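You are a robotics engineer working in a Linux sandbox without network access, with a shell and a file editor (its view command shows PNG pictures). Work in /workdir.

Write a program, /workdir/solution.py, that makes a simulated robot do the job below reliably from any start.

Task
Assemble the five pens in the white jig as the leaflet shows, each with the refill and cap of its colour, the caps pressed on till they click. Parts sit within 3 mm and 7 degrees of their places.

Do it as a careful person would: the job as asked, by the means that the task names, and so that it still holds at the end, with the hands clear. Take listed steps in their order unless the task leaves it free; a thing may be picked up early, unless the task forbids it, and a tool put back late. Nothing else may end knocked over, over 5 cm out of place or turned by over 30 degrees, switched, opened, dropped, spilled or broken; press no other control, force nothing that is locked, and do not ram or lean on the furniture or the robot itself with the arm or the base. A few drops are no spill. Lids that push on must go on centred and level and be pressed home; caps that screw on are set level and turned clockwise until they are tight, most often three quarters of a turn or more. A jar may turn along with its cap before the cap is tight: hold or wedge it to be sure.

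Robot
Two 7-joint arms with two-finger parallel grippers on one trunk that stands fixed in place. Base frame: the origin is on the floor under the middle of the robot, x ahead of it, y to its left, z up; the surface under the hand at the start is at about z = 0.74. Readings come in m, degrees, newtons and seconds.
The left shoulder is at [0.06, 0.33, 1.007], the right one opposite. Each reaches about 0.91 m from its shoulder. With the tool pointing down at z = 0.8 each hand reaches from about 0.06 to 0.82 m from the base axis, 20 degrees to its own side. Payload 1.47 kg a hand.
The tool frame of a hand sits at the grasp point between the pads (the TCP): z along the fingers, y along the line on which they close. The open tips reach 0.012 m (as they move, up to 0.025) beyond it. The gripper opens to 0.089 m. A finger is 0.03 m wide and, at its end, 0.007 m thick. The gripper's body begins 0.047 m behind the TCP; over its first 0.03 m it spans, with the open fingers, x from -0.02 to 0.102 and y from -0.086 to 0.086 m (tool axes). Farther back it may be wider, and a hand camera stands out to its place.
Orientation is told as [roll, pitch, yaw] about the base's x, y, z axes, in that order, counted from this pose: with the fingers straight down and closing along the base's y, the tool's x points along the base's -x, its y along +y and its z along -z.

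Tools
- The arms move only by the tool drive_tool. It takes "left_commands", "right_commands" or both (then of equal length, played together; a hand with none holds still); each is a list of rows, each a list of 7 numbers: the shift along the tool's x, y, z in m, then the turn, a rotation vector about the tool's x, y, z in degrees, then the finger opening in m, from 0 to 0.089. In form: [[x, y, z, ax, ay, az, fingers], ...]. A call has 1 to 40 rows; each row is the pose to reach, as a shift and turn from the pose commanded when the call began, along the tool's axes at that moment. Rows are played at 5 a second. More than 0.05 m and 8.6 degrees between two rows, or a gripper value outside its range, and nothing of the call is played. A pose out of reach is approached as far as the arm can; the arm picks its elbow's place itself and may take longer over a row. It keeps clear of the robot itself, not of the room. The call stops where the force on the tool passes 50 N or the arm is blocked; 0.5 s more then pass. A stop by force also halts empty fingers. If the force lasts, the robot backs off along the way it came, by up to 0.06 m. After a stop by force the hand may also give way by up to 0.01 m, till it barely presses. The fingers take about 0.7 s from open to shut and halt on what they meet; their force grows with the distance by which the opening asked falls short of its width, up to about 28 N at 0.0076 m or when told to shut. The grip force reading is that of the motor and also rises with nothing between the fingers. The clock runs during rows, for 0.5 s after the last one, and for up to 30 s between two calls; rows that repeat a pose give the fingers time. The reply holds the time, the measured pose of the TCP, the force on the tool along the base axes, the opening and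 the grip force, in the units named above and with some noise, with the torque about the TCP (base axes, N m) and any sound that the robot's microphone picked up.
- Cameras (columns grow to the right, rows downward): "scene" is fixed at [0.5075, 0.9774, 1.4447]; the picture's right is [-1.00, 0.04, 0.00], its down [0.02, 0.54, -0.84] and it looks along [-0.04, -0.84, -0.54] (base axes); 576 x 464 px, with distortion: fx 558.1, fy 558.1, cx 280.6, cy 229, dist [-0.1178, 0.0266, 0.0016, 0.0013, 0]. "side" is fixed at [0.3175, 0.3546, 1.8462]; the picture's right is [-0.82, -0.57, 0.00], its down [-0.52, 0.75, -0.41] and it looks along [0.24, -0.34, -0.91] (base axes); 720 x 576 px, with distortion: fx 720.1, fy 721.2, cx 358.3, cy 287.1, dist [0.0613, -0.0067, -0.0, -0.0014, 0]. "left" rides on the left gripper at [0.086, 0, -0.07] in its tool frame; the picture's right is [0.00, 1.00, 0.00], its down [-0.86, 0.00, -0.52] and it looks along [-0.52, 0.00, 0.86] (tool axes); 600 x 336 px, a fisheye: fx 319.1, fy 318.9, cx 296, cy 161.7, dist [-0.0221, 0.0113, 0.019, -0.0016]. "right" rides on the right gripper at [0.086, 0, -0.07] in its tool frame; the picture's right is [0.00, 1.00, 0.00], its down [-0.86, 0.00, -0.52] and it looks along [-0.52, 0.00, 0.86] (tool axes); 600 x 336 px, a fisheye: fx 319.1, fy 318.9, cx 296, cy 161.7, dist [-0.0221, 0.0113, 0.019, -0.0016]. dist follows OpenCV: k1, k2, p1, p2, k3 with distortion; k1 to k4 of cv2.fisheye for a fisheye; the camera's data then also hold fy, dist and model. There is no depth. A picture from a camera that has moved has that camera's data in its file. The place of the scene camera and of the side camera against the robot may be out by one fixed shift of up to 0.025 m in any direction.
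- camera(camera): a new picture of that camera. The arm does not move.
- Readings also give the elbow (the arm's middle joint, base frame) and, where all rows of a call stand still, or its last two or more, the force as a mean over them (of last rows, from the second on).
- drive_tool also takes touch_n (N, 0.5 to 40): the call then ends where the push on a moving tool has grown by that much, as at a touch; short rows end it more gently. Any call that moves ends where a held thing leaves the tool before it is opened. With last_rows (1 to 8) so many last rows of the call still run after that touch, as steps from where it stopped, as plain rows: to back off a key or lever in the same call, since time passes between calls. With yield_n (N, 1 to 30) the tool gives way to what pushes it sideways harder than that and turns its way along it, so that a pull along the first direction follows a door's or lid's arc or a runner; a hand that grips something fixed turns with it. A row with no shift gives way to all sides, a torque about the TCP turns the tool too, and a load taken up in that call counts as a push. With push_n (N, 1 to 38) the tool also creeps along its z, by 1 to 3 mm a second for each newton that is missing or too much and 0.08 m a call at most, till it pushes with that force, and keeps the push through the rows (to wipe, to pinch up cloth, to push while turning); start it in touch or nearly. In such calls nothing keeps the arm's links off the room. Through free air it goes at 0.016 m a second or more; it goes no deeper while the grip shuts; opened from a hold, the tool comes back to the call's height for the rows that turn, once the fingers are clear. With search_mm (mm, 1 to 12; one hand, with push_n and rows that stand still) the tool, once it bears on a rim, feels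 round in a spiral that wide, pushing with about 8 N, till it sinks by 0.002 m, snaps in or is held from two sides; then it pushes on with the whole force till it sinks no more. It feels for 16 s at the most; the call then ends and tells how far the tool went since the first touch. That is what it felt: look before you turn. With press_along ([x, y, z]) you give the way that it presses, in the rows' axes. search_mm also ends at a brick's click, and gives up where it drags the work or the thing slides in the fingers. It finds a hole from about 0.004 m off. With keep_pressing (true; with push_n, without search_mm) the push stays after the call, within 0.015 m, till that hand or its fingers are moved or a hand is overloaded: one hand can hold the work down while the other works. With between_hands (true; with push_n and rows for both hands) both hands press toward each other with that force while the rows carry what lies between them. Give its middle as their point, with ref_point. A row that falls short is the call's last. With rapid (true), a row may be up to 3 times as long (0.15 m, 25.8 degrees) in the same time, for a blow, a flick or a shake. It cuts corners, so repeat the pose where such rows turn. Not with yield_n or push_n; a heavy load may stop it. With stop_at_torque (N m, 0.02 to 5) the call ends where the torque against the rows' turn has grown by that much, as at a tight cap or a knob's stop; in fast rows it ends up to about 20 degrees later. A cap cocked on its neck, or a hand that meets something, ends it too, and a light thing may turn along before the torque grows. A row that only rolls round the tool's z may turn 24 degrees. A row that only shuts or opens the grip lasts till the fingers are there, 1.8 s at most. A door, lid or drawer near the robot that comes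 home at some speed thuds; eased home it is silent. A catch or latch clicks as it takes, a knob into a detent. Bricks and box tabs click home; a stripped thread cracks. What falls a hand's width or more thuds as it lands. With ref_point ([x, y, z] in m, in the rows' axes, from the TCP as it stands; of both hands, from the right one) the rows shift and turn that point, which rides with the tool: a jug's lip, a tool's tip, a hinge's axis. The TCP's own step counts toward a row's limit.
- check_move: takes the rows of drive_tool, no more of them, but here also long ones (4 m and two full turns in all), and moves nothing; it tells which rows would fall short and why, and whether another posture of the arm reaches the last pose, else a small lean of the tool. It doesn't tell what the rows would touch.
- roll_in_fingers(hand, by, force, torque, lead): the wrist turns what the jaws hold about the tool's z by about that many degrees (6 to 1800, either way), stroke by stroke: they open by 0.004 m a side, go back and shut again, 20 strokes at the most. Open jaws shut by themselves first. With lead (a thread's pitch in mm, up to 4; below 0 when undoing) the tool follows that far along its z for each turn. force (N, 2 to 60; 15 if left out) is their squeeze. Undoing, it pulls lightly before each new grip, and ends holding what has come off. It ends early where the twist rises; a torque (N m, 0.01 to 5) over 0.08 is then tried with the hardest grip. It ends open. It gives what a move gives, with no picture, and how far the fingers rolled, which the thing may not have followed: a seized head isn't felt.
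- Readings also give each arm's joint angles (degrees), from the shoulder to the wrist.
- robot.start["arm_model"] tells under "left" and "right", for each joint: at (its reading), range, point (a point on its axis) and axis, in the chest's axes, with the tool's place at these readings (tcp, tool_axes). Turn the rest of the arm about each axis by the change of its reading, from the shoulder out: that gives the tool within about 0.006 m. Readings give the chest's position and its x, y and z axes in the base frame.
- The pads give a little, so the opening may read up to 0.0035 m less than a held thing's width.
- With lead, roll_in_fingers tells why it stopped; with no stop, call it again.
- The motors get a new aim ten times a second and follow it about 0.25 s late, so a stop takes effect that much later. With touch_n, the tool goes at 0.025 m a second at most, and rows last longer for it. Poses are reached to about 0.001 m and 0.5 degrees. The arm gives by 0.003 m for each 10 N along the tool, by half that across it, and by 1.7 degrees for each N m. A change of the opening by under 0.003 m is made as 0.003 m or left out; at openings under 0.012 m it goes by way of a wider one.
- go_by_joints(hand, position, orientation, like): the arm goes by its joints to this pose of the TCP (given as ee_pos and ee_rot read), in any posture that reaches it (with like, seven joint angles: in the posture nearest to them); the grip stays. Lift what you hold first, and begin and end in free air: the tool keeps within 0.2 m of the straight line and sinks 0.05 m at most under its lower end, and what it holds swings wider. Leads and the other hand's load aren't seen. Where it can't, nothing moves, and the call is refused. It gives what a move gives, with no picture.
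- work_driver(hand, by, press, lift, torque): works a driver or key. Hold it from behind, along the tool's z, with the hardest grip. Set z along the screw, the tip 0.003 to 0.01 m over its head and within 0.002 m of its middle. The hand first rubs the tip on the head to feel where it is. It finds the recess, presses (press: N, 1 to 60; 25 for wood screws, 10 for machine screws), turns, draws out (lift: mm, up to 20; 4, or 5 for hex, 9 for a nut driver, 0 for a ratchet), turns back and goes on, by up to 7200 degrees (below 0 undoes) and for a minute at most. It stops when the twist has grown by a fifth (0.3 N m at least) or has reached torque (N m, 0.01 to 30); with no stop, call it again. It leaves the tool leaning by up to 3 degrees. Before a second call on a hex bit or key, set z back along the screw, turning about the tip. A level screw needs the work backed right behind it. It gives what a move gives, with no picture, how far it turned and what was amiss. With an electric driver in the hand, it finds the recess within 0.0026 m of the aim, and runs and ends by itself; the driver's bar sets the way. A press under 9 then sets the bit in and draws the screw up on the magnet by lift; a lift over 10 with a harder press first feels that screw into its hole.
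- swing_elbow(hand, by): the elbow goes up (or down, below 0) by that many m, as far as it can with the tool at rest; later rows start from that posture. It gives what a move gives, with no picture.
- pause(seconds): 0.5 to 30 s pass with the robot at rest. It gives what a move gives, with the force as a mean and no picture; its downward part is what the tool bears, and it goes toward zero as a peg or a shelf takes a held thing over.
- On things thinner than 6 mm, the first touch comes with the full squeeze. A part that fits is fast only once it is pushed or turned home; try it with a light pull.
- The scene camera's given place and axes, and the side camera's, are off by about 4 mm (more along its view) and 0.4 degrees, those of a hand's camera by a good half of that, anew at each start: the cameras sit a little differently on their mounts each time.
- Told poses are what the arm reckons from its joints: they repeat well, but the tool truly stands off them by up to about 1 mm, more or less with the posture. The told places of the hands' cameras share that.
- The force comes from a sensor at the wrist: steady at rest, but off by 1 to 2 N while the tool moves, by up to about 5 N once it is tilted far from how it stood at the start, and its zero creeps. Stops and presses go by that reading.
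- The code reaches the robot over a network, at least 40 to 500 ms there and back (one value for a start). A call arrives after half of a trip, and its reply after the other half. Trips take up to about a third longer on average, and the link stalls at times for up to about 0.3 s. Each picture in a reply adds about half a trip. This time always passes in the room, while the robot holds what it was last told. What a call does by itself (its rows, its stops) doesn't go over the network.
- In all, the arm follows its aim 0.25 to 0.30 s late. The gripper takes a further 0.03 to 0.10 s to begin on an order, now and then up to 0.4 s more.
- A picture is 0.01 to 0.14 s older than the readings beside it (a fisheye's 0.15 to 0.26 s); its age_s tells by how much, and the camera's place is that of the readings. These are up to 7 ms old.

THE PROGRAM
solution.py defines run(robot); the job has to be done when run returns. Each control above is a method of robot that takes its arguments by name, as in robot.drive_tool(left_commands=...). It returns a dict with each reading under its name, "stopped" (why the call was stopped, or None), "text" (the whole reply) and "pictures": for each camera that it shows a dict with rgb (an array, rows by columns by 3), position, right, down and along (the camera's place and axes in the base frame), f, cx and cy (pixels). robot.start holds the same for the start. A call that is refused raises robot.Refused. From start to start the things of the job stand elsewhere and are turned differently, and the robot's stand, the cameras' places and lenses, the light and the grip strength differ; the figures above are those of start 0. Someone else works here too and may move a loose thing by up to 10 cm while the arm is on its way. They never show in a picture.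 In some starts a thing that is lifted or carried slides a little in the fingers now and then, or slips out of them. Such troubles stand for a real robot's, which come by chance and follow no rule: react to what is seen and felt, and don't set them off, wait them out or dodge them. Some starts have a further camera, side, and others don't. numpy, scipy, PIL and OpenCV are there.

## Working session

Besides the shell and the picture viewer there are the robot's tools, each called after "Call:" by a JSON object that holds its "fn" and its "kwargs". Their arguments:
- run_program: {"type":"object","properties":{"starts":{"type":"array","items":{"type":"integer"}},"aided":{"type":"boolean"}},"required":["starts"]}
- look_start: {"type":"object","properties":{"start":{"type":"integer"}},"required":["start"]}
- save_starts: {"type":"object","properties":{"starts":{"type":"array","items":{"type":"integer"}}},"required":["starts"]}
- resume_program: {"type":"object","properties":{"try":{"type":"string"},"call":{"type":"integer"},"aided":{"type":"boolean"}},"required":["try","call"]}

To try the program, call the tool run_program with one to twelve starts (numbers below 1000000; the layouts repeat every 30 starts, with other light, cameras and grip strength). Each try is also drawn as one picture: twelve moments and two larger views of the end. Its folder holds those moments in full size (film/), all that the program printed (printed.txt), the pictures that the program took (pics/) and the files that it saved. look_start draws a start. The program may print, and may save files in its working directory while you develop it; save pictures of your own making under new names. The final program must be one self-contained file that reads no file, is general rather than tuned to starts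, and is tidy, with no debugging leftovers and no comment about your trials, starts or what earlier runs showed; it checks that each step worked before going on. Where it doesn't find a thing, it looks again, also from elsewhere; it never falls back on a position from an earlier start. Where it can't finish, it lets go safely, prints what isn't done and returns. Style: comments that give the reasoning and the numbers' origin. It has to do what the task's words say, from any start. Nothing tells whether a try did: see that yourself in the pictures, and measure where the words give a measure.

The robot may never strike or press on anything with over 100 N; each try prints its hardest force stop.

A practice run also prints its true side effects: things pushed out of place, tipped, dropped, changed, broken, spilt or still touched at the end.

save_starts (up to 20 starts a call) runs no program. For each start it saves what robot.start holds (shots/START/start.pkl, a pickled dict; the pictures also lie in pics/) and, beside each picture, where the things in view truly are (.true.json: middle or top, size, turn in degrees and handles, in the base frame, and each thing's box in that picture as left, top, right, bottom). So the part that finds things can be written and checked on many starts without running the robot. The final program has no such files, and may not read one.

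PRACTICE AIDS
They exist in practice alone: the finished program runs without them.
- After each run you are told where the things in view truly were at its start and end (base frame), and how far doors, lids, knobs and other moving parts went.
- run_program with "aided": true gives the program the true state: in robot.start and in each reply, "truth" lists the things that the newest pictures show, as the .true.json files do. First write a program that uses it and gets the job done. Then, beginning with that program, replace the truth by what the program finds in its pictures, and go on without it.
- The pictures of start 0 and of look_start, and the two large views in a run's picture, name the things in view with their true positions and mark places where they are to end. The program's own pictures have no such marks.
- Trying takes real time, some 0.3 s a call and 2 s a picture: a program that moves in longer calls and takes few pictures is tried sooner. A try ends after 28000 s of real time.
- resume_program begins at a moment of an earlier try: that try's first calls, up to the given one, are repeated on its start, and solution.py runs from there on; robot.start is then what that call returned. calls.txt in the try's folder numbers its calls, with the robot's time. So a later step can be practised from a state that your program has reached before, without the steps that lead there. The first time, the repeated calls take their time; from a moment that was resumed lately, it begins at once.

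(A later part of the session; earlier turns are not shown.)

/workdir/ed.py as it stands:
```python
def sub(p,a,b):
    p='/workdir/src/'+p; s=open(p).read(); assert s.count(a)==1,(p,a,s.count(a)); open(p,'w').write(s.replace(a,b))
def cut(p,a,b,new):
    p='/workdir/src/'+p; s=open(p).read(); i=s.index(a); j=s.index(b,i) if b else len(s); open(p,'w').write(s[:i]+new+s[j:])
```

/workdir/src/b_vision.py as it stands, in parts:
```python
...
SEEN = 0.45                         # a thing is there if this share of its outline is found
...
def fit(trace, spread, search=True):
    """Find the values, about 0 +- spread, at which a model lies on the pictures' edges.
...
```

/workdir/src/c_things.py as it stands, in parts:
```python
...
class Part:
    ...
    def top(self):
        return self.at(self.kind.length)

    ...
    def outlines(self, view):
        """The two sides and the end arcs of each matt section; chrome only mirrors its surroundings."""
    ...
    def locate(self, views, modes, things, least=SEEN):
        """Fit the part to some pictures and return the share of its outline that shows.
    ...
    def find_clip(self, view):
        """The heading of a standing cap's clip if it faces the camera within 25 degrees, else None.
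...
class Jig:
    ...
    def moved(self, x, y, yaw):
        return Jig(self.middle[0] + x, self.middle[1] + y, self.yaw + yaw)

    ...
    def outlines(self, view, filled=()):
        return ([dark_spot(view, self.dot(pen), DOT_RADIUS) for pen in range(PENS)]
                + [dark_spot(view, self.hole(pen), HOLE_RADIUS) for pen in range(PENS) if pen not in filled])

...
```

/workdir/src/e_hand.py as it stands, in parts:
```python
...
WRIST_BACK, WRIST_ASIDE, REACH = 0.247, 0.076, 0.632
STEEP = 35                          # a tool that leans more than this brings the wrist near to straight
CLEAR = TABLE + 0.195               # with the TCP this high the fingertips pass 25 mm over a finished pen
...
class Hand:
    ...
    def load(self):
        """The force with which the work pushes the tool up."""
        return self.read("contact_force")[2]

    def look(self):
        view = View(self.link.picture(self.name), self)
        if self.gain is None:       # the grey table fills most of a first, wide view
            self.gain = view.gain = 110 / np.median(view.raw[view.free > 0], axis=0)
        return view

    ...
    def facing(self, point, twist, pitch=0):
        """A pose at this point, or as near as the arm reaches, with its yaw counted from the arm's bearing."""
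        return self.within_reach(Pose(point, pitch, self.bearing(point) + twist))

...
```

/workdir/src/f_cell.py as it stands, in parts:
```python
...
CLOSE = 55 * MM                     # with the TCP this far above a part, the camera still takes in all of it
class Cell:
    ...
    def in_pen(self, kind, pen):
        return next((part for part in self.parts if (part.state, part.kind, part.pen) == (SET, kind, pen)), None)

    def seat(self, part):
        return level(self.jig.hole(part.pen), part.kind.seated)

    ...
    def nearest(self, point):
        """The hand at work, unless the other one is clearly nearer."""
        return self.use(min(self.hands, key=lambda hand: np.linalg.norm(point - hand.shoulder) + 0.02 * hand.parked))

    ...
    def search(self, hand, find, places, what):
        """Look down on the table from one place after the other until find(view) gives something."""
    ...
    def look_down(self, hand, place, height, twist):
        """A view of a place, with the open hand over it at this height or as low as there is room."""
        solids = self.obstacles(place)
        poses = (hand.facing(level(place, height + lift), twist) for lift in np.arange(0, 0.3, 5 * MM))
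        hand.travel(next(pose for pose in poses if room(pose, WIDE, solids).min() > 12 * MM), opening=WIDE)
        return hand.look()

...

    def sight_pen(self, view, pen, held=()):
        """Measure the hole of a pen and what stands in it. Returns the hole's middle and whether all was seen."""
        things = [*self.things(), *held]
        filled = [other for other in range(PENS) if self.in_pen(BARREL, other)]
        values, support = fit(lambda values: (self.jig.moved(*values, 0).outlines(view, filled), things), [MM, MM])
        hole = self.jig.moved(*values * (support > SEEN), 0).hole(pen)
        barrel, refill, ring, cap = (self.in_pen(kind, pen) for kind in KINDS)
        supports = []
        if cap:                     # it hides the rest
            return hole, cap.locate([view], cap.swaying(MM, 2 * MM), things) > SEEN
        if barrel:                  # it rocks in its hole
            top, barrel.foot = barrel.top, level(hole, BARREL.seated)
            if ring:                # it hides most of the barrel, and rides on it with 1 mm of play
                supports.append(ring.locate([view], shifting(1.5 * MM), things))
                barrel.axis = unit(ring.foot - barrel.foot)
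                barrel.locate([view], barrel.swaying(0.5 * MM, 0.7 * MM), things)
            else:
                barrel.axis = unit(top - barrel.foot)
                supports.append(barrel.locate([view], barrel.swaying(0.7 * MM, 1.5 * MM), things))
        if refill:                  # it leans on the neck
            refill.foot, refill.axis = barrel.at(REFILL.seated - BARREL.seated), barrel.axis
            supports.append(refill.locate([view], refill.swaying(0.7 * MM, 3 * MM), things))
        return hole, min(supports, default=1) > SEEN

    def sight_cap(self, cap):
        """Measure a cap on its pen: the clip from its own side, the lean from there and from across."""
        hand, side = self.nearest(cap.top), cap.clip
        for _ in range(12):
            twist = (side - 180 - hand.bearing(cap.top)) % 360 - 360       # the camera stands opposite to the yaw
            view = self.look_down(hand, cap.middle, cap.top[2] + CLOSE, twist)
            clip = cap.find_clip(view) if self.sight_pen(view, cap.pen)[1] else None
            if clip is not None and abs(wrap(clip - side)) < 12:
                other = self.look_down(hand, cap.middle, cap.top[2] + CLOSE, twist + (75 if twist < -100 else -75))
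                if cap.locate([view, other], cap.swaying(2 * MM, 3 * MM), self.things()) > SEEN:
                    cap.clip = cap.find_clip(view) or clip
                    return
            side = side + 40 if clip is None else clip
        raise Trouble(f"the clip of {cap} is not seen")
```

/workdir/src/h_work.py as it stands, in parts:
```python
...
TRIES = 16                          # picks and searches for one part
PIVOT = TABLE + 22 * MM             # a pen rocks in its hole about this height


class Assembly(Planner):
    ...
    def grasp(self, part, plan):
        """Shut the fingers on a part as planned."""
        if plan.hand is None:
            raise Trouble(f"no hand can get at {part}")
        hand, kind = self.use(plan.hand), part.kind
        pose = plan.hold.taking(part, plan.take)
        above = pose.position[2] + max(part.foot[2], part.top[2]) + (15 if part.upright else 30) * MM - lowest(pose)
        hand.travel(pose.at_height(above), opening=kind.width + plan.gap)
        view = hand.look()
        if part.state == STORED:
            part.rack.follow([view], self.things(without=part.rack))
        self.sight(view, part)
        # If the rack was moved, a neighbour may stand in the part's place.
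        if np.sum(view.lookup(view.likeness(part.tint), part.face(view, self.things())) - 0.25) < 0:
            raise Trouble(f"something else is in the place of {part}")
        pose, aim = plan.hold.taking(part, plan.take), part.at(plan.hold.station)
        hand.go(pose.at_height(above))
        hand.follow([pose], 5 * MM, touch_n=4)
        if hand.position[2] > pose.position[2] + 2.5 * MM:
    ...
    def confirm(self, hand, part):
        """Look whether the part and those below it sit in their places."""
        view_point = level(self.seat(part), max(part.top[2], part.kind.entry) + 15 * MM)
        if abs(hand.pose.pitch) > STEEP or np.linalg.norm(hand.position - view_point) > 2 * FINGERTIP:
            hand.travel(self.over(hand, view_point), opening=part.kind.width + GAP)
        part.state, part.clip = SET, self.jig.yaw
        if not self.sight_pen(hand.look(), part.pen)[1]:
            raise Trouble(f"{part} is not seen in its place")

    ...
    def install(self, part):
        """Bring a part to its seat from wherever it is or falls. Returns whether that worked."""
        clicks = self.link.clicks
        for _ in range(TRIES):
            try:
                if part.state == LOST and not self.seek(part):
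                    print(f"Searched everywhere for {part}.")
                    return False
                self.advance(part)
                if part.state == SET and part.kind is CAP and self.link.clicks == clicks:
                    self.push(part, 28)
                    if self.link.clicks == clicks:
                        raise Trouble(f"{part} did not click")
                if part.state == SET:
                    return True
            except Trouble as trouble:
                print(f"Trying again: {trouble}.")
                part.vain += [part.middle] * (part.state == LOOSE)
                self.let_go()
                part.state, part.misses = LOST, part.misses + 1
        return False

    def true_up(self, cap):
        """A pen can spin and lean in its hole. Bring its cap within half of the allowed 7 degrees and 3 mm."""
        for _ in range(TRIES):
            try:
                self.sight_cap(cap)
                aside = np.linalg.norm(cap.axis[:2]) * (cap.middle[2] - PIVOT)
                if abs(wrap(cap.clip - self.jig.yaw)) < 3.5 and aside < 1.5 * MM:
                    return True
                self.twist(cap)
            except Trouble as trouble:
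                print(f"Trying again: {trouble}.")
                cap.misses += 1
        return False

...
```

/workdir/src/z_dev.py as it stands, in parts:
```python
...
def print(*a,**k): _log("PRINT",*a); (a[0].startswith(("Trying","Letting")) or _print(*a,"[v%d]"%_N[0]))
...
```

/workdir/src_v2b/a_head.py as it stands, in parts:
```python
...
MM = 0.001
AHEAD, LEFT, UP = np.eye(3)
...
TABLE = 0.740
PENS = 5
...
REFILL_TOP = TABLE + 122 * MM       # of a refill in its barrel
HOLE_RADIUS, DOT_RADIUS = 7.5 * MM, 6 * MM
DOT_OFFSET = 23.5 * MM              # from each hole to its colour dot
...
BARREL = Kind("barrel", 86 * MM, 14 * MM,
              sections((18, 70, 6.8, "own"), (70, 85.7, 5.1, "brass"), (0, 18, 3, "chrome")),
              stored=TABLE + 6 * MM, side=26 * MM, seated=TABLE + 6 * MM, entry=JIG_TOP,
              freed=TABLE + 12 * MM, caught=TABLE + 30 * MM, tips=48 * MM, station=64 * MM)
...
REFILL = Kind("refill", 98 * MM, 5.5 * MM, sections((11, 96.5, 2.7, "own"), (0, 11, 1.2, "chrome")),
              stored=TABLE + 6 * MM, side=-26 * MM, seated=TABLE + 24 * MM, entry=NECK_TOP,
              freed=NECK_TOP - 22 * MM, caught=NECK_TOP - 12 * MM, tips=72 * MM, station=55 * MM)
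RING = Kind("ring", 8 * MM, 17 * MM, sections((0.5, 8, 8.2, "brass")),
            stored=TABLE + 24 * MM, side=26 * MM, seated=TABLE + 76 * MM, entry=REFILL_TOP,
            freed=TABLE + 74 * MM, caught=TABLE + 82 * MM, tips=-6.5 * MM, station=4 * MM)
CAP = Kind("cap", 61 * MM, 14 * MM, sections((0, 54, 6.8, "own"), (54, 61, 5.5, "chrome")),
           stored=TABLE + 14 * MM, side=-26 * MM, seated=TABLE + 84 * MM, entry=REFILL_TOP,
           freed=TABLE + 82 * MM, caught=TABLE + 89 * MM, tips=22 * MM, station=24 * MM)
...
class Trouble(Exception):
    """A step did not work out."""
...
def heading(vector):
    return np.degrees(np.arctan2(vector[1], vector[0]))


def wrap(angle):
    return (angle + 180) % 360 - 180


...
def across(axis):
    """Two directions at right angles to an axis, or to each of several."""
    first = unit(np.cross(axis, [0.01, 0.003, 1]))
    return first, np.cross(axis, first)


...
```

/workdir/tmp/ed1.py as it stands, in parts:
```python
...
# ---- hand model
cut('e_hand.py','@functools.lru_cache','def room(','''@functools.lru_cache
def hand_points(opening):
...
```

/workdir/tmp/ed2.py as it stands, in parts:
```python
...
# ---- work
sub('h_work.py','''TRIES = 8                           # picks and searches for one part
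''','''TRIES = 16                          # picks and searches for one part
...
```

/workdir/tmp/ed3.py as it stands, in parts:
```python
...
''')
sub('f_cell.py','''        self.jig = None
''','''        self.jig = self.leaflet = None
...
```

```bash
cd /workdir && python3 - <<'E'
from ed import *
cut('f_cell.py','    def sight_pen(self, view, pen, held=()):','        if barrel:                  # it rocks','''    def jig_shift(self, view, things):
        """How far the jig appears from its place in a view; the arm's reckoning varies with its posture."""
        filled = [pen for pen in range(PENS) if self.in_pen(BARREL, pen)]
        values, support = fit(lambda values: (self.jig.moved(*values, 0).outlines(view, filled), things), [MM, MM])
        return np.append(values, 0) * (support > SEEN)

    def sight_pen(self, view, pen, held=()):
        """Measure the hole of an open pen and what stands in it. Returns the hole's middle and whether all was seen."""
        things = [*self.things(), *held]
        hole = self.jig.hole(pen) + self.jig_shift(view, things)
        barrel, refill, ring = (self.in_pen(kind, pen) for kind in (BARREL, REFILL, RING))
        supports = []
''')
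cut('f_cell.py','    def sight_cap(self, cap):',None,'''    def sight_lean(self, views, cap):
        """Measure the lean of a capped pen against the jig's dots. Returns whether the cap was seen."""
        for view in views:
            view.eye = view.eye - self.jig_shift(view, self.things())
        cap.foot, cap.axis = self.seat(cap), UP
        modes = [[np.radians(1) * (end[2] - PIVOT) * way for end in (cap.foot, cap.top)] for way in (AHEAD, LEFT)]
        return cap.locate(views, modes, self.things()) > SEEN

    def look_from(self, hand, part, side):
        """A close view of a standing part, with the camera at this heading from it."""
        def amiss(twist):
            pose = hand.facing(part.top + CLOSE * UP, twist)
            return abs(wrap(heading(pose.position + pose.axes @ CAMERA - part.top) - side))

        return self.look_down(hand, part.middle, part.top[2] + CLOSE, min(range(-360, 0, 2), key=amiss))

    def sight_cap(self, cap):
        """Measure a cap on its pen: the clip from its own side, the lean from there and from across."""
        hand, side = self.nearest(cap.top), cap.clip
        for _ in range(16):
            view = self.look_from(hand, cap, side)
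            clip = cap.find_clip(view) if self.sight_lean([view], cap) else None
            if clip is not None and abs(wrap(clip - side)) < 12:
                if self.sight_lean([view, self.look_from(hand, cap, side + 60)], cap):
                    cap.clip = cap.find_clip(view) or clip
                    return
            side = side + 35 if clip is None else clip
        raise Trouble(f"the clip of {cap} is not seen")


''')
sub('h_work.py','''PIVOT = TABLE + 22 * MM             # a pen rocks in its hole about this height
''','')
sub('a_head.py','''HOLE_RADIUS, DOT''','''PIVOT = TABLE + 22 * MM             # a pen rocks in its hole about this height, by up to 2 degrees
HOLE_RADIUS, DOT''')
sub('e_hand.py','''STEEP = 35 ''','''CAMERA = np.array([0.086, 0, -0.07])                # in the tool frame
STEEP = 35 ''')
sub('h_work.py','''        if not self.sight_pen(hand.look(), part.pen)[1]:
''','''        view = hand.look()
        if not (self.sight_lean([view], part) if part.kind is CAP else self.sight_pen(view, part.pen)[1]):
''')
cut('h_work.py','    def true_up(self, cap):','                    return True\n                self.twist','''    def true_up(self, cap):
        """A pen can spin and lean in its hole. Bring its cap well within the allowed 7 degrees and 3 mm."""
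        for share in np.linspace(0.5, 0.8, TRIES):      # the rest is left for the error of measurement
            try:
                self.sight_cap(cap)
                aside = np.linalg.norm((cap.middle - self.seat(cap))[:2])
                if abs(wrap(cap.clip - self.jig.yaw)) < 7 * share and aside < 3 * MM * share:
''')
E
./exp.sh e3; awk 'length>120{print FILENAME": "FNR": "length}' src/[a-h]_*.py; for s in 17 28 14 15 16 18 19 20; do echo == $s; awk '/sight_cap/{exit} /TROUBLE|FORCED|shove ->|shove the|put_down/{print}' runs/023_start$s/log.txt | cut -c1-110 | grep -v "slipped out"; done
```

```text
== 17
  78.7 TROUBLE the rack of the barrels is lost again
 168.6 FORCED DROP the barrel of pen 4 8 19
 491.9 FORCED DROP the refill of pen 4 2 16
 707.6 put_down -> None  (0.0s)
1022.6 FORCED DROP the ring of pen 1 8 18
1272.2 FORCED DROP the cap of pen 3 11 16
1358.0 put_down -> None  (0.0s)
== 28
 207.8 FORCED DROP the barrel of pen 3 1 20
 353.2 shove the barrel of pen 3 -> None  (0.0s)
 549.8 FORCED DROP the refill of pen 5 3 11
 666.6 FORCED DROP the ring of pen 1 3 17
 996.3 FORCED DROP the cap of pen 2 12 19
== 14
 206.5 FORCED DROP the barrel of pen 3 17 23
 405.8 FORCED DROP the refill of pen 5 3 22
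 784.2 FORCED DROP the ring of pen 2 4 18
1117.1 FORCED DROP the cap of pen 1 8 20
1202.0 put_down -> None  (0.0s)
1289.6 put_down -> None  (0.0s)
== 15
  99.6 FORCED DROP the barrel of pen 2 7 14
 358.8 FORCED DROP the refill of pen 4 11 16
 504.1 put_down -> None  (0.0s)
 855.7 FORCED DROP the ring of pen 4 4 16
1083.8 FORCED DROP the cap of pen 1 2 21
1187.3 TROUBLE the fingers met something above the cap of pen 1
1261.2 TROUBLE the fingers met something above the cap of pen 1
1587.6 TROUBLE the fingers met something above the cap of pen 1
1957.9 put_down -> None  (0.0s)
== 16
 197.2 put_down -> None  (0.0s)
 325.6 FORCED DROP the barrel of pen 5 14 19
 425.9 put_down -> None  (0.0s)
 632.1 FORCED DROP the refill of pen 1 5 12
 704.2 put_down -> None  (0.0s)
 929.9 FORCED DROP the ring of pen 2 15 20
1238.5 FORCED DROP the cap of pen 5 9 14
== 18
 234.9 FORCED DROP the barrel of pen 3 2 19
 328.1 put_down -> None  (0.0s)
 479.0 TROUBLE the right hand did not reach [0.289 0.038 0.807]: stopped in row 1 (right hand): the arm was bl
 644.9 FORCED DROP the refill of pen 1 8 12
 954.0 FORCED DROP the ring of pen 4 6 18
1227.0 FORCED DROP the cap of pen 5 3 13
1485.3 put_down -> None  (0.0s)
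== 19
  81.4 FORCED DROP the barrel of pen 2 9 18
 160.5 put_down -> None  (0.0s)
 439.7 FORCED DROP the refill of pen 3 11 19
 516.5 shove the refill of pen 3 -> None  (0.0s)
 594.8 put_down -> None  (0.0s)
 820.0 FORCED DROP the ring of pen 3 4 15
 965.3 FORCED DROP the cap of pen 3 3 16
1045.6 put_down -> None  (0.0s)
== 20
 219.5 FORCED DROP the barrel of pen 1 8 18
 389.9 FORCED DROP the refill of pen 4 13 17
 497.6 put_down -> None  (0.0s)
 920.4 FORCED DROP the ring of pen 5 8 16
1043.9 FORCED DROP the cap of pen 3 12 16
```

```bash
cd /workdir && awk '$1>60&&$1<125' runs/023_start17/log.txt | grep -v "  \. " | cut -c1-170 | head -30; echo; awk '$1>455&&$1<500' runs/023_start18/log.txt | cut -c1-260 | head -30; echo; awk '$1>1083&&$1<1960' runs/023_start15/log.txt | grep -v "  \. \| look \|follow" | cut -c1-230 | head -70
```

```text
  61.8    look 14 left [0.6409 0.0036 1.011 ] [0.0, 0.0, -57.3]
  64.3    look 15 left [ 0.6667 -0.0104  0.8896] [-0.2, -25.0, -37.5]
  66.7    look 16 left [ 0.6672 -0.0104  0.8901] [0.4, -0.2, -37.1]
  66.7 calibrate -> [[ 32.3075  52.386  112.4888] [112.6861  26.8264  31.6913] [ 26.1501  77.5115  43.7479] [ 31.9462  31.4954  35.3103] [161.3409  82.3477  27.3675]] ('[
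  73.5    look 17 left [0.4997 0.2188 1.0397] [0.2, -0.2, -23.9]
  73.5 find -> True [  0.6029  -0.1865 -13.6031] (1.7s)
  78.7    look 18 left [ 0.5597 -0.1397  0.9612] [-0.3, 0.0, -56.6]
  78.7 follow -> False [  0.6029  -0.1865 -13.6031] (0.3s)
  78.7 find -> False [  0.6029  -0.1865 -13.6031] (1.7s)
  78.7 TROUBLE the rack of the barrels is lost again
  78.7 
  78.7 PRINT Looking again: the rack of the barrels is lost again.
  85.0    look 19 left [0.5306 0.0408 1.0192] [-0.1, 0.1, -42.0]
  87.8    look 20 left [ 0.669  -0.0095  0.9207] [-0.2, 0.0, -54.0]
  90.7    look 21 left [ 0.6683 -0.0091  0.9195] [0.2, 0.0, -99.1]
  93.6    look 22 left [ 0.6685 -0.009   0.9204] [-0.1, 0.2, -144.1]
  97.1    look 23 left [0.6422 0.0053 1.0098] [-0.1, -0.3, -74.3]
  99.7    look 24 left [ 0.6678 -0.009   0.8899] [0.0, -24.7, -53.9]
 102.0    look 25 left [ 0.6683 -0.0093  0.8901] [0.0, -0.3, -54.4]
 102.0 calibrate -> [[ 31.0443  49.9438 112.9178] [113.3788  29.2548  32.4327] [ 28.4881  80.6745  47.0053] [ 33.282   33.0438  35.6689] [161.787   82.6766  26.3064]] ('[
 108.5    look 26 left [ 0.5055 -0.1471  1.0401] [0.1, 0.2, -57.0]
 108.5 find -> False [  0.6029  -0.1865 -13.6031] (1.9s)
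 114.1    look 27 left [0.4989 0.2198 1.0395] [-0.2, 0.1, -24.1]
 114.1 find -> False [  0.6029  -0.1865 -13.6031] (1.7s)
 118.3    look 28 left [0.6209 0.2204 1.0398] [0.0, -0.2, -21.1]
 118.3 find -> True [0.6974 0.1986 9.3885] (1.8s)
 122.4    look 29 left [0.6844 0.2148 0.9612] [-0.1, -0.1, -50.5]
 122.4 follow -> True [0.6971 0.1989 9.3066] (0.3s)
 122.4 read_colours -> None [1, 3, 4, 0, 2, 3, 0, 2, 4, 1] (0.0s)
 122.4 plan the barrel of pen 2 -> (3.216, left, Hold(foot [ 8.8  0.  74.1] lean 8.0 side 0.0 st 63), 0.01, -30, -45)  (0.1s)

 455.3      . dr 19 {} [0.3162, 0.0359, 0.8017] [0.1, -0.2, -148.7] F [-0.5, -0.2, 0.2] op 0.0887 J [-45 -38  95 141  54  50  41]  
 455.3    look 63 left [0.3172 0.0369 0.8017] [0.1, -0.2, -148.7]
 458.6      . dr 10 {} [0.3155, 0.0361, 0.9355] [0.1, -0.2, -148.6] F [-0.4, 0.0, -0.3] op 0.0887 J [-29 -42  67 134  41  71  47]  
 463.1      . dr 18 {} [0.3165, 0.0356, 0.8015] [0.2, -0.1, -58.7] F [-0.2, 0.0, 0.1] op 0.0887 J [-44 -64  90 139  72  71 121]  
 463.1    look 64 left [0.3175 0.0366 0.8015] [0.2, -0.1, -58.7]
 463.1 strays 61 ['the barrel of pen 3[lost mid [0.3171 0.0364 0.7489] ax [-1.    0.06  0.  ]]', 'the barrel of pen 3[lost mid [0.3173 0.0355 0.747 ] ax [-1.    0.05 -0.  ]]'] (7.3s)
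 463.1 seek the barrel of pen 3 -> True the barrel of pen 3[loose mid [0.3171 0.0364 0.7489] ax [-1.    0.06  0.  ]]true-est [ 0.9 -0.4 -1.9] tilt 90 yaw -93.0 (12.8s)
 463.1 plan the barrel of pen 3 -> (18.82, right, Hold(foot [35.6  0.  64.8] lean 45.0 side 0.0 st 64), 0.01, -183.3, 10)  (0.1s)
 474.8      . dr 14 {} [0.3171, 0.0361, 0.9999] [-0.3, -0.1, -58.7] F [0.0, -0.1, 0.1] op 0.0887 J [-40 -58  62 124  49  92 128]  
 477.1      . go 0 {} [0.3602, 0.4006, 1.0595] [-0.1, 0.1, -11.9] F [-0.2, -0.2, 0.1] op 0.0887 J [-23 -34   7 132   4  82 150]  
 479.0    drive dr 34 {} [0.3591, -0.4021, 1.0591] [-0.3, -0.2, -38.8] F [0.2, 0.5, 0.2] op 0.0337 J [  42  -46  -37  131  -26   90 -126] stopped in row 1 (right hand): the arm was blocked (forearm on somethi 
 479.0 TROUBLE the right hand did not reach [0.289 0.038 0.807]: stopped in row 1 (right hand): the arm was blocked (forearm on something outside); the commanded pose is now the measured one
 479.0 time_s: 479.0
 479.0 PRINT Trying again: the right hand did not reach [0.289 0.038 0.807]: stopped in row 1 (right hand): the arm was blocked (forearm on something outside); the commanded pose is now the measured one.
 480.9      . go 0 {} [0.3601, -0.4001, 1.0599] [0.0, 0.1, -38.3] F [0.0, 0.2, 0.1] op 0.0236 J [   0  -34  -10  132   -5   82 -149]  
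 484.4      . dr 13 {} [0.3575, 0.0324, 0.9798] [0.1, -0.1, -54.6] F [-0.5, -0.2, 0.1] op 0.0887 J [ -5 -14  46 125  11  65 161]  
 484.4    look 65 left [0.3585 0.0334 0.9798] [0.1, -0.1, -54.6]
 489.0      . dr 16 {} [0.3598, 0.0334, 0.9805] [-0.1, 0.0, -144.6] F [-0.4, -0.3, 0.0] op 0.0887 J [  7 -12  36 125   7  65  74]  
 489.0    look 66 left [0.3608 0.0344 0.9805] [-0.1, 0.0, -144.6]
 493.5      . dr 16 {} [0.3586, 0.0326, 0.9796] [0.1, -0.1, 125.3] F [-0.5, 0.0, 0.1] op 0.0887 J [ 16 -11  27 125   5  65 -14]  
 493.5    look 67 left [0.3596 0.0336 0.9796] [0.1, -0.1, 125.3]
 498.0      . dr 15 {} [0.3598, 0.0334, 0.9798] [0.1, 0.0, 35.1] F [-0.4, -0.7, 0.0] op 0.0887 J [  25  -10   19  125    4   65 -103]  
 498.0    look 68 left [0.3608 0.0344 0.9798] [0.1, 0.0, 35.1]
 498.0 strays 65 ['the barrel of pen 3[lost mid [0.3171 0.0374 0.747 ] ax [-1.    0.06 -0.  ]]'] (4.6s)

1083.8    drive dr 21 {} [0.5873, 0.0101, 0.9319] [-0.3, -0.2, -20.1] F [0.4, -0.6, 0.4] op 0.032 J [  21   34   17   77  -10   70 -121]  thud
1083.8 FORCED DROP the cap of pen 1 2 21
1085.3 TROUBLE the cap of pen 1 has slipped out of the fingers
1085.3 
1085.3 PRINT Trying again: the cap of pen 1 has slipped out of the fingers.
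1103.1 strays 134 [] (7.3s)
1127.3 strays 138 ['the cap of pen 1[lost mid [ 0.5488 -0.2431  0.7776] ax [0.3  0.56 0.77]]', 'the cap of pen 1[lost mid [ 0.559  -0.2328  0.7878] ax [0.4  0.59 0.7 ]]'] (11.2s)
1163.1 strays 142 ['the cap of pen 1[lost mid [ 0.5546 -0.2679  0.747 ] ax [-0.99  0.14  0.  ]]'] (4.7s)
1163.1 seek the cap of pen 1 -> True the cap of pen 1[loose mid [ 0.5546 -0.2679  0.747 ] ax [-0.99  0.14  0.  ]]true-est [ 0.4  0.9 -1. ] tilt 90 yaw 82.0 (24.2s)
1163.1 plan the cap of pen 1 -> (53.91, right, Hold(foot [-56.5   0.    5.9] lean -105.0 side 0.0 st 45), 0.01, -7.898, None)  (1.1s)
1182.4    locate the cap of pen 1 0.96 dfoot [ 0.6 -0.4  0. ] dtop [ 0.6 -0.4 -0. ] tilt 90.0 true-est [-0.2  1.2 -1. ] tilt 90 yaw 82.0
1187.3    drive dr 10 {'touch_n': 4} [0.5333, -0.2646, 0.7709] [-0.1, 14.7, -8.0] F [-1.2, -0.8, 0.5] op 0.0245 J [   2   28    5  112    1   54 -166] stopped in row 9 (right hand): the force on the tool changed by as muc 
1187.3 TROUBLE the fingers met something above the cap of pen 1
1187.3 
1187.3 PRINT Trying again: the fingers met something above the cap of pen 1.
1206.3 strays 147 ['the cap of pen 1[lost mid [ 0.5547 -0.2677  0.747 ] ax [-0.99  0.14  0.  ]]'] (5.0s)
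1238.7 strays 151 ['the cap of pen 1[lost mid [ 0.5547 -0.2678  0.748 ] ax [-0.99  0.14  0.  ]]'] (4.5s)
1238.7 seek the cap of pen 1 -> True the cap of pen 1[loose mid [ 0.5547 -0.2678  0.748 ] ax [-0.99  0.14  0.  ]]true-est [ 0.3  0.8 -2. ] tilt 90 yaw 82.0 (10.6s)
1238.7 plan the cap of pen 1 -> (50.78, right, Hold(foot [56.5  0.   5.9] lean 105.0 side 0.0 st 45), 0.01, -187.8, None)  (1.1s)
1256.3    locate the cap of pen 1 0.91 dfoot [-0. -0.  0.] dtop [-0.   0.1 -0. ] tilt 89.9 true-est [ 0.3  0.8 -2. ] tilt 90 yaw 82.0
1261.2    drive dr 10 {'touch_n': 4} [0.532, -0.2645, 0.7709] [0.1, -15.2, 172.3] F [-0.8, -0.5, 0.2] op 0.0236 J [ 14  29  -8 111   9  56   8] stopped in row 9 (right hand): the force on the tool changed by as muc 
1261.2 TROUBLE the fingers met something above the cap of pen 1
1261.2 
1261.2 PRINT Trying again: the fingers met something above the cap of pen 1.
1281.9 strays 156 ['the cap of pen 1[lost mid [ 0.5548 -0.2679  0.747 ] ax [-0.99  0.14 -0.  ]]'] (5.1s)
1314.1 strays 160 ['the cap of pen 1[lost mid [ 0.5547 -0.2677  0.7478] ax [-0.99  0.14  0.  ]]'] (4.9s)
1338.2 strays 164 ['the cap of pen 1[lost mid [ 0.5619 -0.2687  0.747 ] ax [ 0.99 -0.14 -0.  ]]'] (5.0s)
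1370.7 strays 168 ['the cap of pen 1[lost mid [ 0.5547 -0.2677  0.748 ] ax [-0.99  0.14 -0.  ]]'] (4.6s)
1394.4 strays 172 ['the cap of pen 1[lost mid [ 0.5546 -0.268   0.747 ] ax [-0.99  0.13  0.  ]]'] (4.1s)
1425.8 strays 176 ['the cap of pen 1[lost mid [ 0.5547 -0.2678  0.747 ] ax [-0.99  0.14 -0.  ]]'] (4.7s)
1449.9 strays 180 ['the cap of pen 1[lost mid [ 0.5513 -0.2438  0.7741] ax [0.4  0.58 0.71]]'] (11.7s)
1486.4 strays 184 ['the cap of pen 1[lost mid [ 0.5547 -0.268   0.747 ] ax [-0.99  0.14 -0.  ]]'] (4.7s)
1510.5 strays 188 [] (8.5s)
1540.1 strays 192 [] (5.5s)
1563.3 strays 196 [] (8.9s)
1563.3 seek the cap of pen 1 -> True the cap of pen 1[loose mid [ 0.5547 -0.2677  0.7478] ax [-0.99  0.14  0.  ]]true-est [ 0.3  0.7 -1.8] tilt 90 yaw 82.0 (71.1s)
1563.3 plan the cap of pen 1 -> (51.84, right, Hold(foot [-56.5   0.    5.9] lean -105.0 side 0.0 st 45), 0.01, -7.95, None)  (0.9s)
1582.8    locate the cap of pen 1 0.97 dfoot [-0.1 -0.3 -0. ] dtop [-0.1 -0.3  0. ] tilt 89.9 true-est [ 0.4  1.  -1.8] tilt 90 yaw 82.0
1587.6    drive dr 10 {'touch_n': 4} [0.5325, -0.2648, 0.7708] [-0.2, 15.3, -7.9] F [-0.5, 0.0, 0.3] op 0.0245 J [  10   28   -4  111    6   55 -170] stopped in row 9 (right hand): the force on the tool changed by as muc 
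1587.6 TROUBLE the fingers met something above the cap of pen 1
1587.6 
1587.6 PRINT Trying again: the fingers met something above the cap of pen 1.
1606.7 strays 201 ['the cap of pen 1[lost mid [ 0.562  -0.2688  0.747 ] ax [ 0.99 -0.14  0.  ]]'] (5.1s)
1639.0 strays 205 ['the cap of pen 1[lost mid [ 0.5546 -0.2677  0.7478] ax [-0.99  0.14  0.  ]]'] (4.5s)
1662.7 strays 209 ['the cap of pen 1[lost mid [ 0.562  -0.2687  0.747 ] ax [ 0.99 -0.14  0.  ]]'] (5.0s)
1694.9 strays 213 ['the cap of pen 1[lost mid [ 0.5545 -0.2679  0.747 ] ax [-0.99  0.14  0.  ]]'] (4.7s)
1718.7 strays 217 ['the cap of pen 1[lost mid [ 0.5544 -0.268   0.747 ] ax [-0.99  0.13  0.  ]]'] (4.4s)
1750.2 strays 221 ['the cap of pen 1[lost mid [ 0.5547 -0.2678  0.747 ] ax [-0.99  0.14 -0.  ]]'] (4.9s)
1774.7 strays 225 ['the cap of pen 1[lost mid [ 0.5511 -0.2442  0.7738] ax [0.4  0.57 0.72]]', 'the cap of pen 1[lost mid [ 0.5678 -0.2431  0.782 ] ax [0.07 0.58 0.81]]'] (11.8s)
1811.8 strays 229 ['the cap of pen 1[lost mid [ 0.5546 -0.2678  0.748 ] ax [-0.99  0.14 -0.  ]]'] (5.0s)
1842.0 strays 233 ['the cap of pen 1[lost mid [ 0.5546 -0.2679  0.747 ] ax [-0.99  0.14  0.  ]]'] (4.9s)
1865.8 strays 237 [] (6.9s)
1894.4 strays 241 [] (5.1s)
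1917.5 strays 245 [] (8.7s)
1917.5 seek the cap of pen 1 -> True the cap of pen 1[loose mid [ 0.5546 -0.2677  0.7478] ax [-0.99  0.14  0.  ]]true-est [ 0.4  0.7 -1.8] tilt 90 yaw 82.0 (74.6s)
1917.5 plan the cap of pen 1 -> (55.86, right, Hold(foot [-50.2   0.   -4.2] lean -120.0 side 0.0 st 45), 0.01, -7.913, None)  (0.9s)
1938.8    locate the cap of pen 1 1.00 dfoot [ 0.2 -0.2  0. ] dtop [ 0.2 -0.2 -0. ] tilt 89.9 true-est [ 0.2  0.9 -1.8] tilt 90 yaw 82.0
1944.0    drive dr 10 {'touch_n': 4} [0.5398, -0.266, 0.7702] [-0.5, 30.1, -8.2] F [-1.4, 0.4, 2.2] op 0.0239 J [   9   41   -5   91    9   78 -172]  
1945.4 grasp the cap of pen 1 -> None Hold(foot [-50.3   0.   -2.9] lean -120.1 side -0.0 st 45) (0.1s)
1956.6    drive dr 11 {'touch_n': 3} [0.4141, -0.0693, 0.7707] [0.0, 30.2, -0.2] F [-0.8, 0.3, -0.3] op 0.014 J [  25   31    5  108   13   68 -158] stopped in row 10 (right hand): the force on the tool changed by as mu 
1957.9 put_down -> None  (0.0s)
```

```bash
cd /workdir && grep -n " go 0" runs/023_start18/log.txt | cut -c1-200 | head -20; grep -l "was blocked" runs/*/log.txt; grep -h "was blocked" runs/02*/log.txt | cut -c1-260 | head; ls runs/023_start18 | grep -v pkl; grep -n "47[0-9]\.[0-9]" runs/023_start18/calls.txt | cut -c1-300 | head
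```

```text
1:   6.6      . go 0 {} [0.36, 0.3998, 1.0601] [0.0, -0.1, -11.8] F [0.0, -0.3, 0.2] op 0.0887 J [-23 -34   7 132   4  82 151]  
2:   8.6      . go 0 {} [0.359, -0.4005, 1.0599] [0.0, -0.2, -37.9] F [0.1, -0.2, 0.0] op 0.0887 J [   0  -34  -10  132   -6   82 -149]  
28:  49.4      . go 0 {} [0.3602, -0.4005, 1.0598] [0.1, -0.1, -38.2] F [-0.1, 0.1, -0.2] op 0.0887 J [   0  -34  -10  132   -6   82 -149]  
275: 477.1      . go 0 {} [0.3602, 0.4006, 1.0595] [-0.1, 0.1, -11.9] F [-0.2, -0.2, 0.1] op 0.0887 J [-23 -34   7 132   4  82 150]  
303: 480.9      . go 0 {} [0.3601, -0.4001, 1.0599] [0.0, 0.1, -38.3] F [0.0, 0.2, 0.1] op 0.0236 J [   0  -34  -10  132   -5   82 -149]  
533: 831.6      . go 0 {} [0.36, 0.3998, 1.0598] [0.3, 0.0, -11.8] F [-0.1, -0.7, 0.0] op 0.016 J [-23 -34   7 132   4  82 151]  
810:1182.8      . go 0 {} [0.3609, -0.3995, 1.0599] [-0.1, 0.0, -38.1] F [-0.2, 0.7, -0.2] op 0.0245 J [   0  -34  -10  132   -5   82 -149]  
828:1208.1      . go 0 {} [0.3602, 0.4001, 1.0595] [0.0, -0.1, -11.8] F [0.2, -0.7, 0.1] op 0.0 J [-22 -34   7 132   4  82 151]  
943:1404.9      . go 0 {} [0.3599, -0.3997, 1.0599] [0.1, -0.1, -38.0] F [-0.3, 0.8, 0.1] op 0.0 J [   0  -34  -10  132   -6   82 -149]  
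968:1461.9      . go 0 {} [0.3597, 0.4007, 1.0601] [0.0, 0.1, -11.8] F [-0.5, -0.6, 0.1] op 0.0887 J [-23 -34   7 132   4  82 151]  
982:1491.3      . go 0 {} [0.3598, -0.4003, 1.0597] [0.1, 0.0, -38.0] F [-0.1, 1.2, 0.0] op 0.024 J [   0  -34  -10  132   -5   82 -149]  
1080:1648.6      . go 0 {} [0.3595, 0.4001, 1.0599] [-0.1, 0.1, -12.1] F [0.6, -0.7, 0.3] op 0.0 J [-23 -34   7 132   4  82 150]  
1178:1767.7      . go 0 {} [0.3608, -0.3997, 1.0604] [0.0, -0.1, -37.9] F [0.0, 0.9, 0.1] op 0.0 J [  -1  -34   -9  132   -5   82 -150]  
1421:2073.6      . go 0 {} [0.3595, 0.4005, 1.0602] [-0.1, 0.1, -11.8] F [-0.1, -1.2, 0.5] op 0.0887 J [-23 -34   7 132   4  82 151]  
1433:2090.6      . go 0 {} [0.3604, -0.3993, 1.0599] [-0.1, 0.0, -38.0] F [-0.5, 0.8, 0.0] op 0.024 J [   0  -34  -10  132   -6   82 -149]  
1463:2129.4      . go 0 {} [0.3596, 0.4007, 1.0598] [0.1, 0.0, -11.8] F [0.2, -1.0, 1.1] op 0.0887 J [-23 -34   7 132   4  82 151]  
1476:2147.9      . go 0 {} [0.3605, -0.3999, 1.0598] [-0.1, 0.2, -38.0] F [-0.4, 0.9, 0.1] op 0.024 J [   2  -34  -11  132   -6   82 -148]  
1728:2475.2      . go 0 {} [0.36, 0.4002, 1.0598] [-0.1, -0.1, -11.7] F [-0.1, -0.8, 0.5] op 0.0887 J [-23 -34   7 132   4  82 151]  
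1766:2527.9      . go 0 {} [0.3607, -0.3998, 1.0599] [0.2, 0.0, -38.2] F [-0.3, 0.8, 0.0] op 0.0887 J [   0  -34  -10  132   -6   82 -149]  
runs/023_start18/log.txt
 479.0    drive dr 34 {} [0.3591, -0.4021, 1.0591] [-0.3, -0.2, -38.8] F [0.2, 0.5, 0.2] op 0.0337 J [  42  -46  -37  131  -26   90 -126] stopped in row 1 (right hand): the arm was blocked (forearm on somethi 
 479.0 TROUBLE the right hand did not reach [0.289 0.038 0.807]: stopped in row 1 (right hand): the arm was blocked (forearm on something outside); the commanded pose is now the measured one
stopped in row 1 (right hand): the arm was blocked (forearm on something outside); the commanded pose is now the measured one
 479.0 PRINT Trying again: the right hand did not reach [0.289 0.038 0.807]: stopped in row 1 (right hand): the arm was blocked (forearm on something outside); the commanded pose is now the measured one.
calls.txt
film
film.png
log.txt
pics
printed.txt
solution.py
195:195 474.8 s drive_tool
196:196 477.1 s go_by_joints
197:197 479.0 s drive_tool
625:625 1472.3 s drive_tool
626:626 1473.7 s drive_tool
627:627 1477.5 s drive_tool
1093:1093 2470.4 s drive_tool
1094:1094 2470.7 s camera
1095:1095 2473.1 s drive_tool
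1096:1096 2475.2 s go_by_joints
```

Call:
{"fn": "look_start", "kwargs": {"start": 18}}

```text
time_s: 0.0
left_ee_pos: [0.4109, 0.2119, 1.0507]
left_ee_rot: [0.3, 0.0, 0.0]
left_contact_force: [0.0, 0.0, 0.0]
left_moment: [0.0, 0.0, 0.0]
left_opening: 0.0887
left_gripper_force: 0.1
left_joint angles: [78.0, -33.4, -45.5, 123.0, -23.6, 82.6, -139.1]
left_elbow: [0.069, 0.466, 1.2719]
right_ee_pos: [0.3824, -0.0819, 1.0943]
right_ee_rot: [-0.1, 0.1, 0.1]
right_contact_force: [0.0, 0.0, 0.0]
right_moment: [0.0, 0.0, 0.0]
right_opening: 0.0887
right_gripper_force: 0.1
right_joint angles: [43.6, -13.7, -5.2, 110.3, -1.2, 83.5, -141.4]
right_elbow: [0.0501, -0.3461, 1.3038]
chest position: [-0.0001, -0.0, 1.0072]
chest axes: [[1.0, 0.0004, 0.0], [-0.0004, 1.0, 0.0], [0.0, 0.0, 1.0]]
pictures: runs/024_start18/pics/000_scene.png, runs/024_start18/pics/000_right.png, runs/024_start18/pics/000_left.png, runs/024_start18/pics/000_side.png
```

View /workdir/runs/024_start18/pics/000_scene.png

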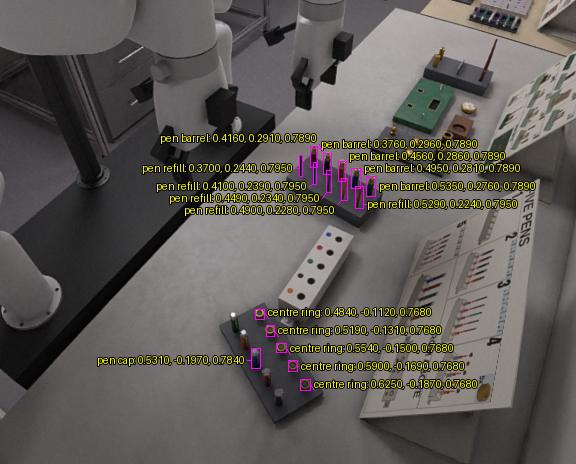

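View /workdir/runs/023_start18/film.png

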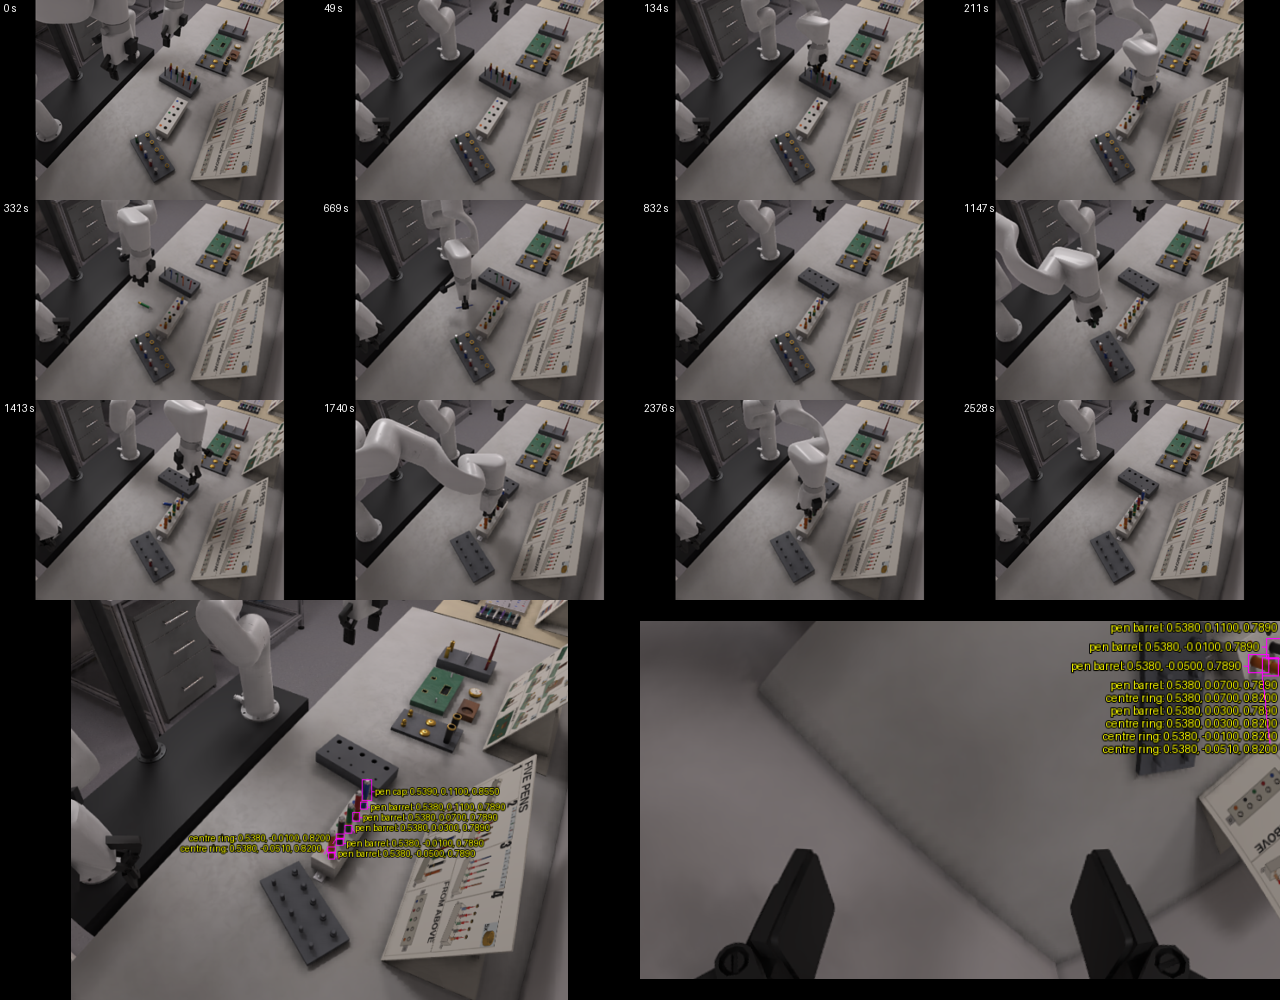

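```bash
cd /workdir && cat > tmp/t8.py <<'E'
import pickle,glob,re,numpy as np,sys
from scipy.spatial.transform import Rotation as R
S=pickle.load(open('/workdir/shots/18/start.pkl','rb')); M=S['arm_model']
def fk(side,q):
    m=M[side]; J=m['joints'] if 'joints' in m else m
    P=np.array([j['point'] for j in J]+[m['tcp']],float); A=np.array([j['axis'] for j in J],float)
    for i,j in enumerate(J):
        r=R.from_rotvec(A[i]*np.radians(q[i]-j['at'])).as_matrix(); P[i+1:]=(P[i+1:]-P[i])@r.T+P[i]; A[i+1:]=A[i+1:]@r.T
    return P+[0,0,1.007]
if __name__=='__main__':
    np.set_printoptions(suppress=True,precision=3,linewidth=200)
    print(fk('right',[42,-46,-37,131,-26,90,-126])); print(fk('right',[0,-34,-10,132,-5,82,-149]))
    for d in sorted(glob.glob('/workdir/runs/02[0-9]_start*/log.txt')):
        out={'left':[],'right':[]}; side=None; pend=[]
        for l in open(d):
            m=re.search(r'^ *([\d.]+) .*? \[([-\d., ]+)\] \[.*J \[(.*?)\]',l)
            if m:
                q=np.array(m[3].split(),float); p=np.array(m[2].split(','),float)
                s=min(('left','right'),key=lambda s:np.linalg.norm(fk(s,q)[-1]-p)); P=fk(s,q); out[s].append((np.abs(P[3:6,1]).max(),P[3,2],P[3,0],float(m[1])))
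        print(d[14:27],*[(s,np.array(max(o)).round(2).tolist(),'n>.52: %d'%sum(x[0]>0.52 for x in o)) for s,o in out.items() if o])
E
python3 - <<'E'
import pickle
S=pickle.load(open('/workdir/shots/18/start.pkl','rb')); print(str(S['arm_model']['right'])[:700])
E
python3 tmp/t8.py; sed -n 270,278p runs/023_start18/log.txt | cut -c1-200
```

```text
{'at': [43.58, -13.67, -5.17, 110.27, -1.23, 83.46, -141.36], 'range': [[-175.0, 175.0], [-116.0, 118.0], [-175.0, 175.0], [-3.0, 181.0], [-175.0, 175.0], [-95.0, 178.0], [-175.0, 175.0]], 'point': [[0.06, -0.33, 0.0], [0.06, -0.33, 0.0], [0.0098, -0.3778, 0.2847], [0.0499, -0.3462, 0.2971], [0.3234, -0.1291, 0.3344], [0.3234, -0.1291, 0.3344], [0.3826, -0.0817, 0.2372]], 'axis': [[0.0, 0.0, 1.0], [-0.6894, 0.7244, 0.0], [-0.1713, -0.163, 0.9717], [-0.6232, 0.7818, 0.0213], [0.7752, 0.621, -0.1158], [-0.6252, 0.7804, 0.0], [-0.0016, -0.0012, -1.0]], 'slides': [False, False, False, False, False, False, False], 'tcp': [0.3824, -0.0819, 0.0874], 'tool_axes': [[-1.0, -0.0011, 0.0016], [-0.0011, 
 463.1    look 64 left [0.3175 0.0366 0.8015] [0.2, -0.1, -58.7]
 463.1 strays 61 ['the barrel of pen 3[lost mid [0.3171 0.0364 0.7489] ax [-1.    0.06  0.  ]]', 'the barrel of pen 3[lost mid [0.3173 0.0355 0.747 ] ax [-1.    0.05 -0.  ]]'] (7.3s)
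 463.1 seek the barrel of pen 3 -> True the barrel of pen 3[loose mid [0.3171 0.0364 0.7489] ax [-1.    0.06  0.  ]]true-est [ 0.9 -0.4 -1.9] tilt 90 yaw -93.0 (12.8s)
 463.1 plan the barrel of pen 3 -> (18.82, right, Hold(foot [35.6  0.  64.8] lean 45.0 side 0.0 st 64), 0.01, -183.3, 10)  (0.1s)
 474.8      . dr 14 {} [0.3171, 0.0361, 0.9999] [-0.3, -0.1, -58.7] F [0.0, -0.1, 0.1] op 0.0887 J [-40 -58  62 124  49  92 128]  
 477.1      . go 0 {} [0.3602, 0.4006, 1.0595] [-0.1, 0.1, -11.9] F [-0.2, -0.2, 0.1] op 0.0887 J [-23 -34   7 132   4  82 150]  
 479.0    drive dr 34 {} [0.3591, -0.4021, 1.0591] [-0.3, -0.2, -38.8] F [0.2, 0.5, 0.2] op 0.0337 J [  42  -46  -37  131  -26   90 -126] stopped in row 1 (right hand): the arm was blocked (forearm on
 479.0 TROUBLE the right hand did not reach [0.289 0.038 0.807]: stopped in row 1 (right hand): the arm was blocked (forearm on something outside); the commanded pose is now the measured one
 479.0 time_s: 479.0Traceback (most recent call last):
  File "/workdir/tmp/t8.py", line 12, in <module>
    print(fk('right',[42,-46,-37,131,-26,90,-126])); print(fk('right',[0,-34,-10,132,-5,82,-149]))
          ~~^^^^^^^^^^^^^^^^^^^^^^^^^^^^^^^^^^^^^^
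  File "/workdir/tmp/t8.py", line 6, in fk
    P=np.array([j['point'] for j in J]+[m['tcp']],float); A=np.array([j['axis'] for j in J],float)
                ~^^^^^^^^^
TypeError: string indices must be integers, not 'str'
```

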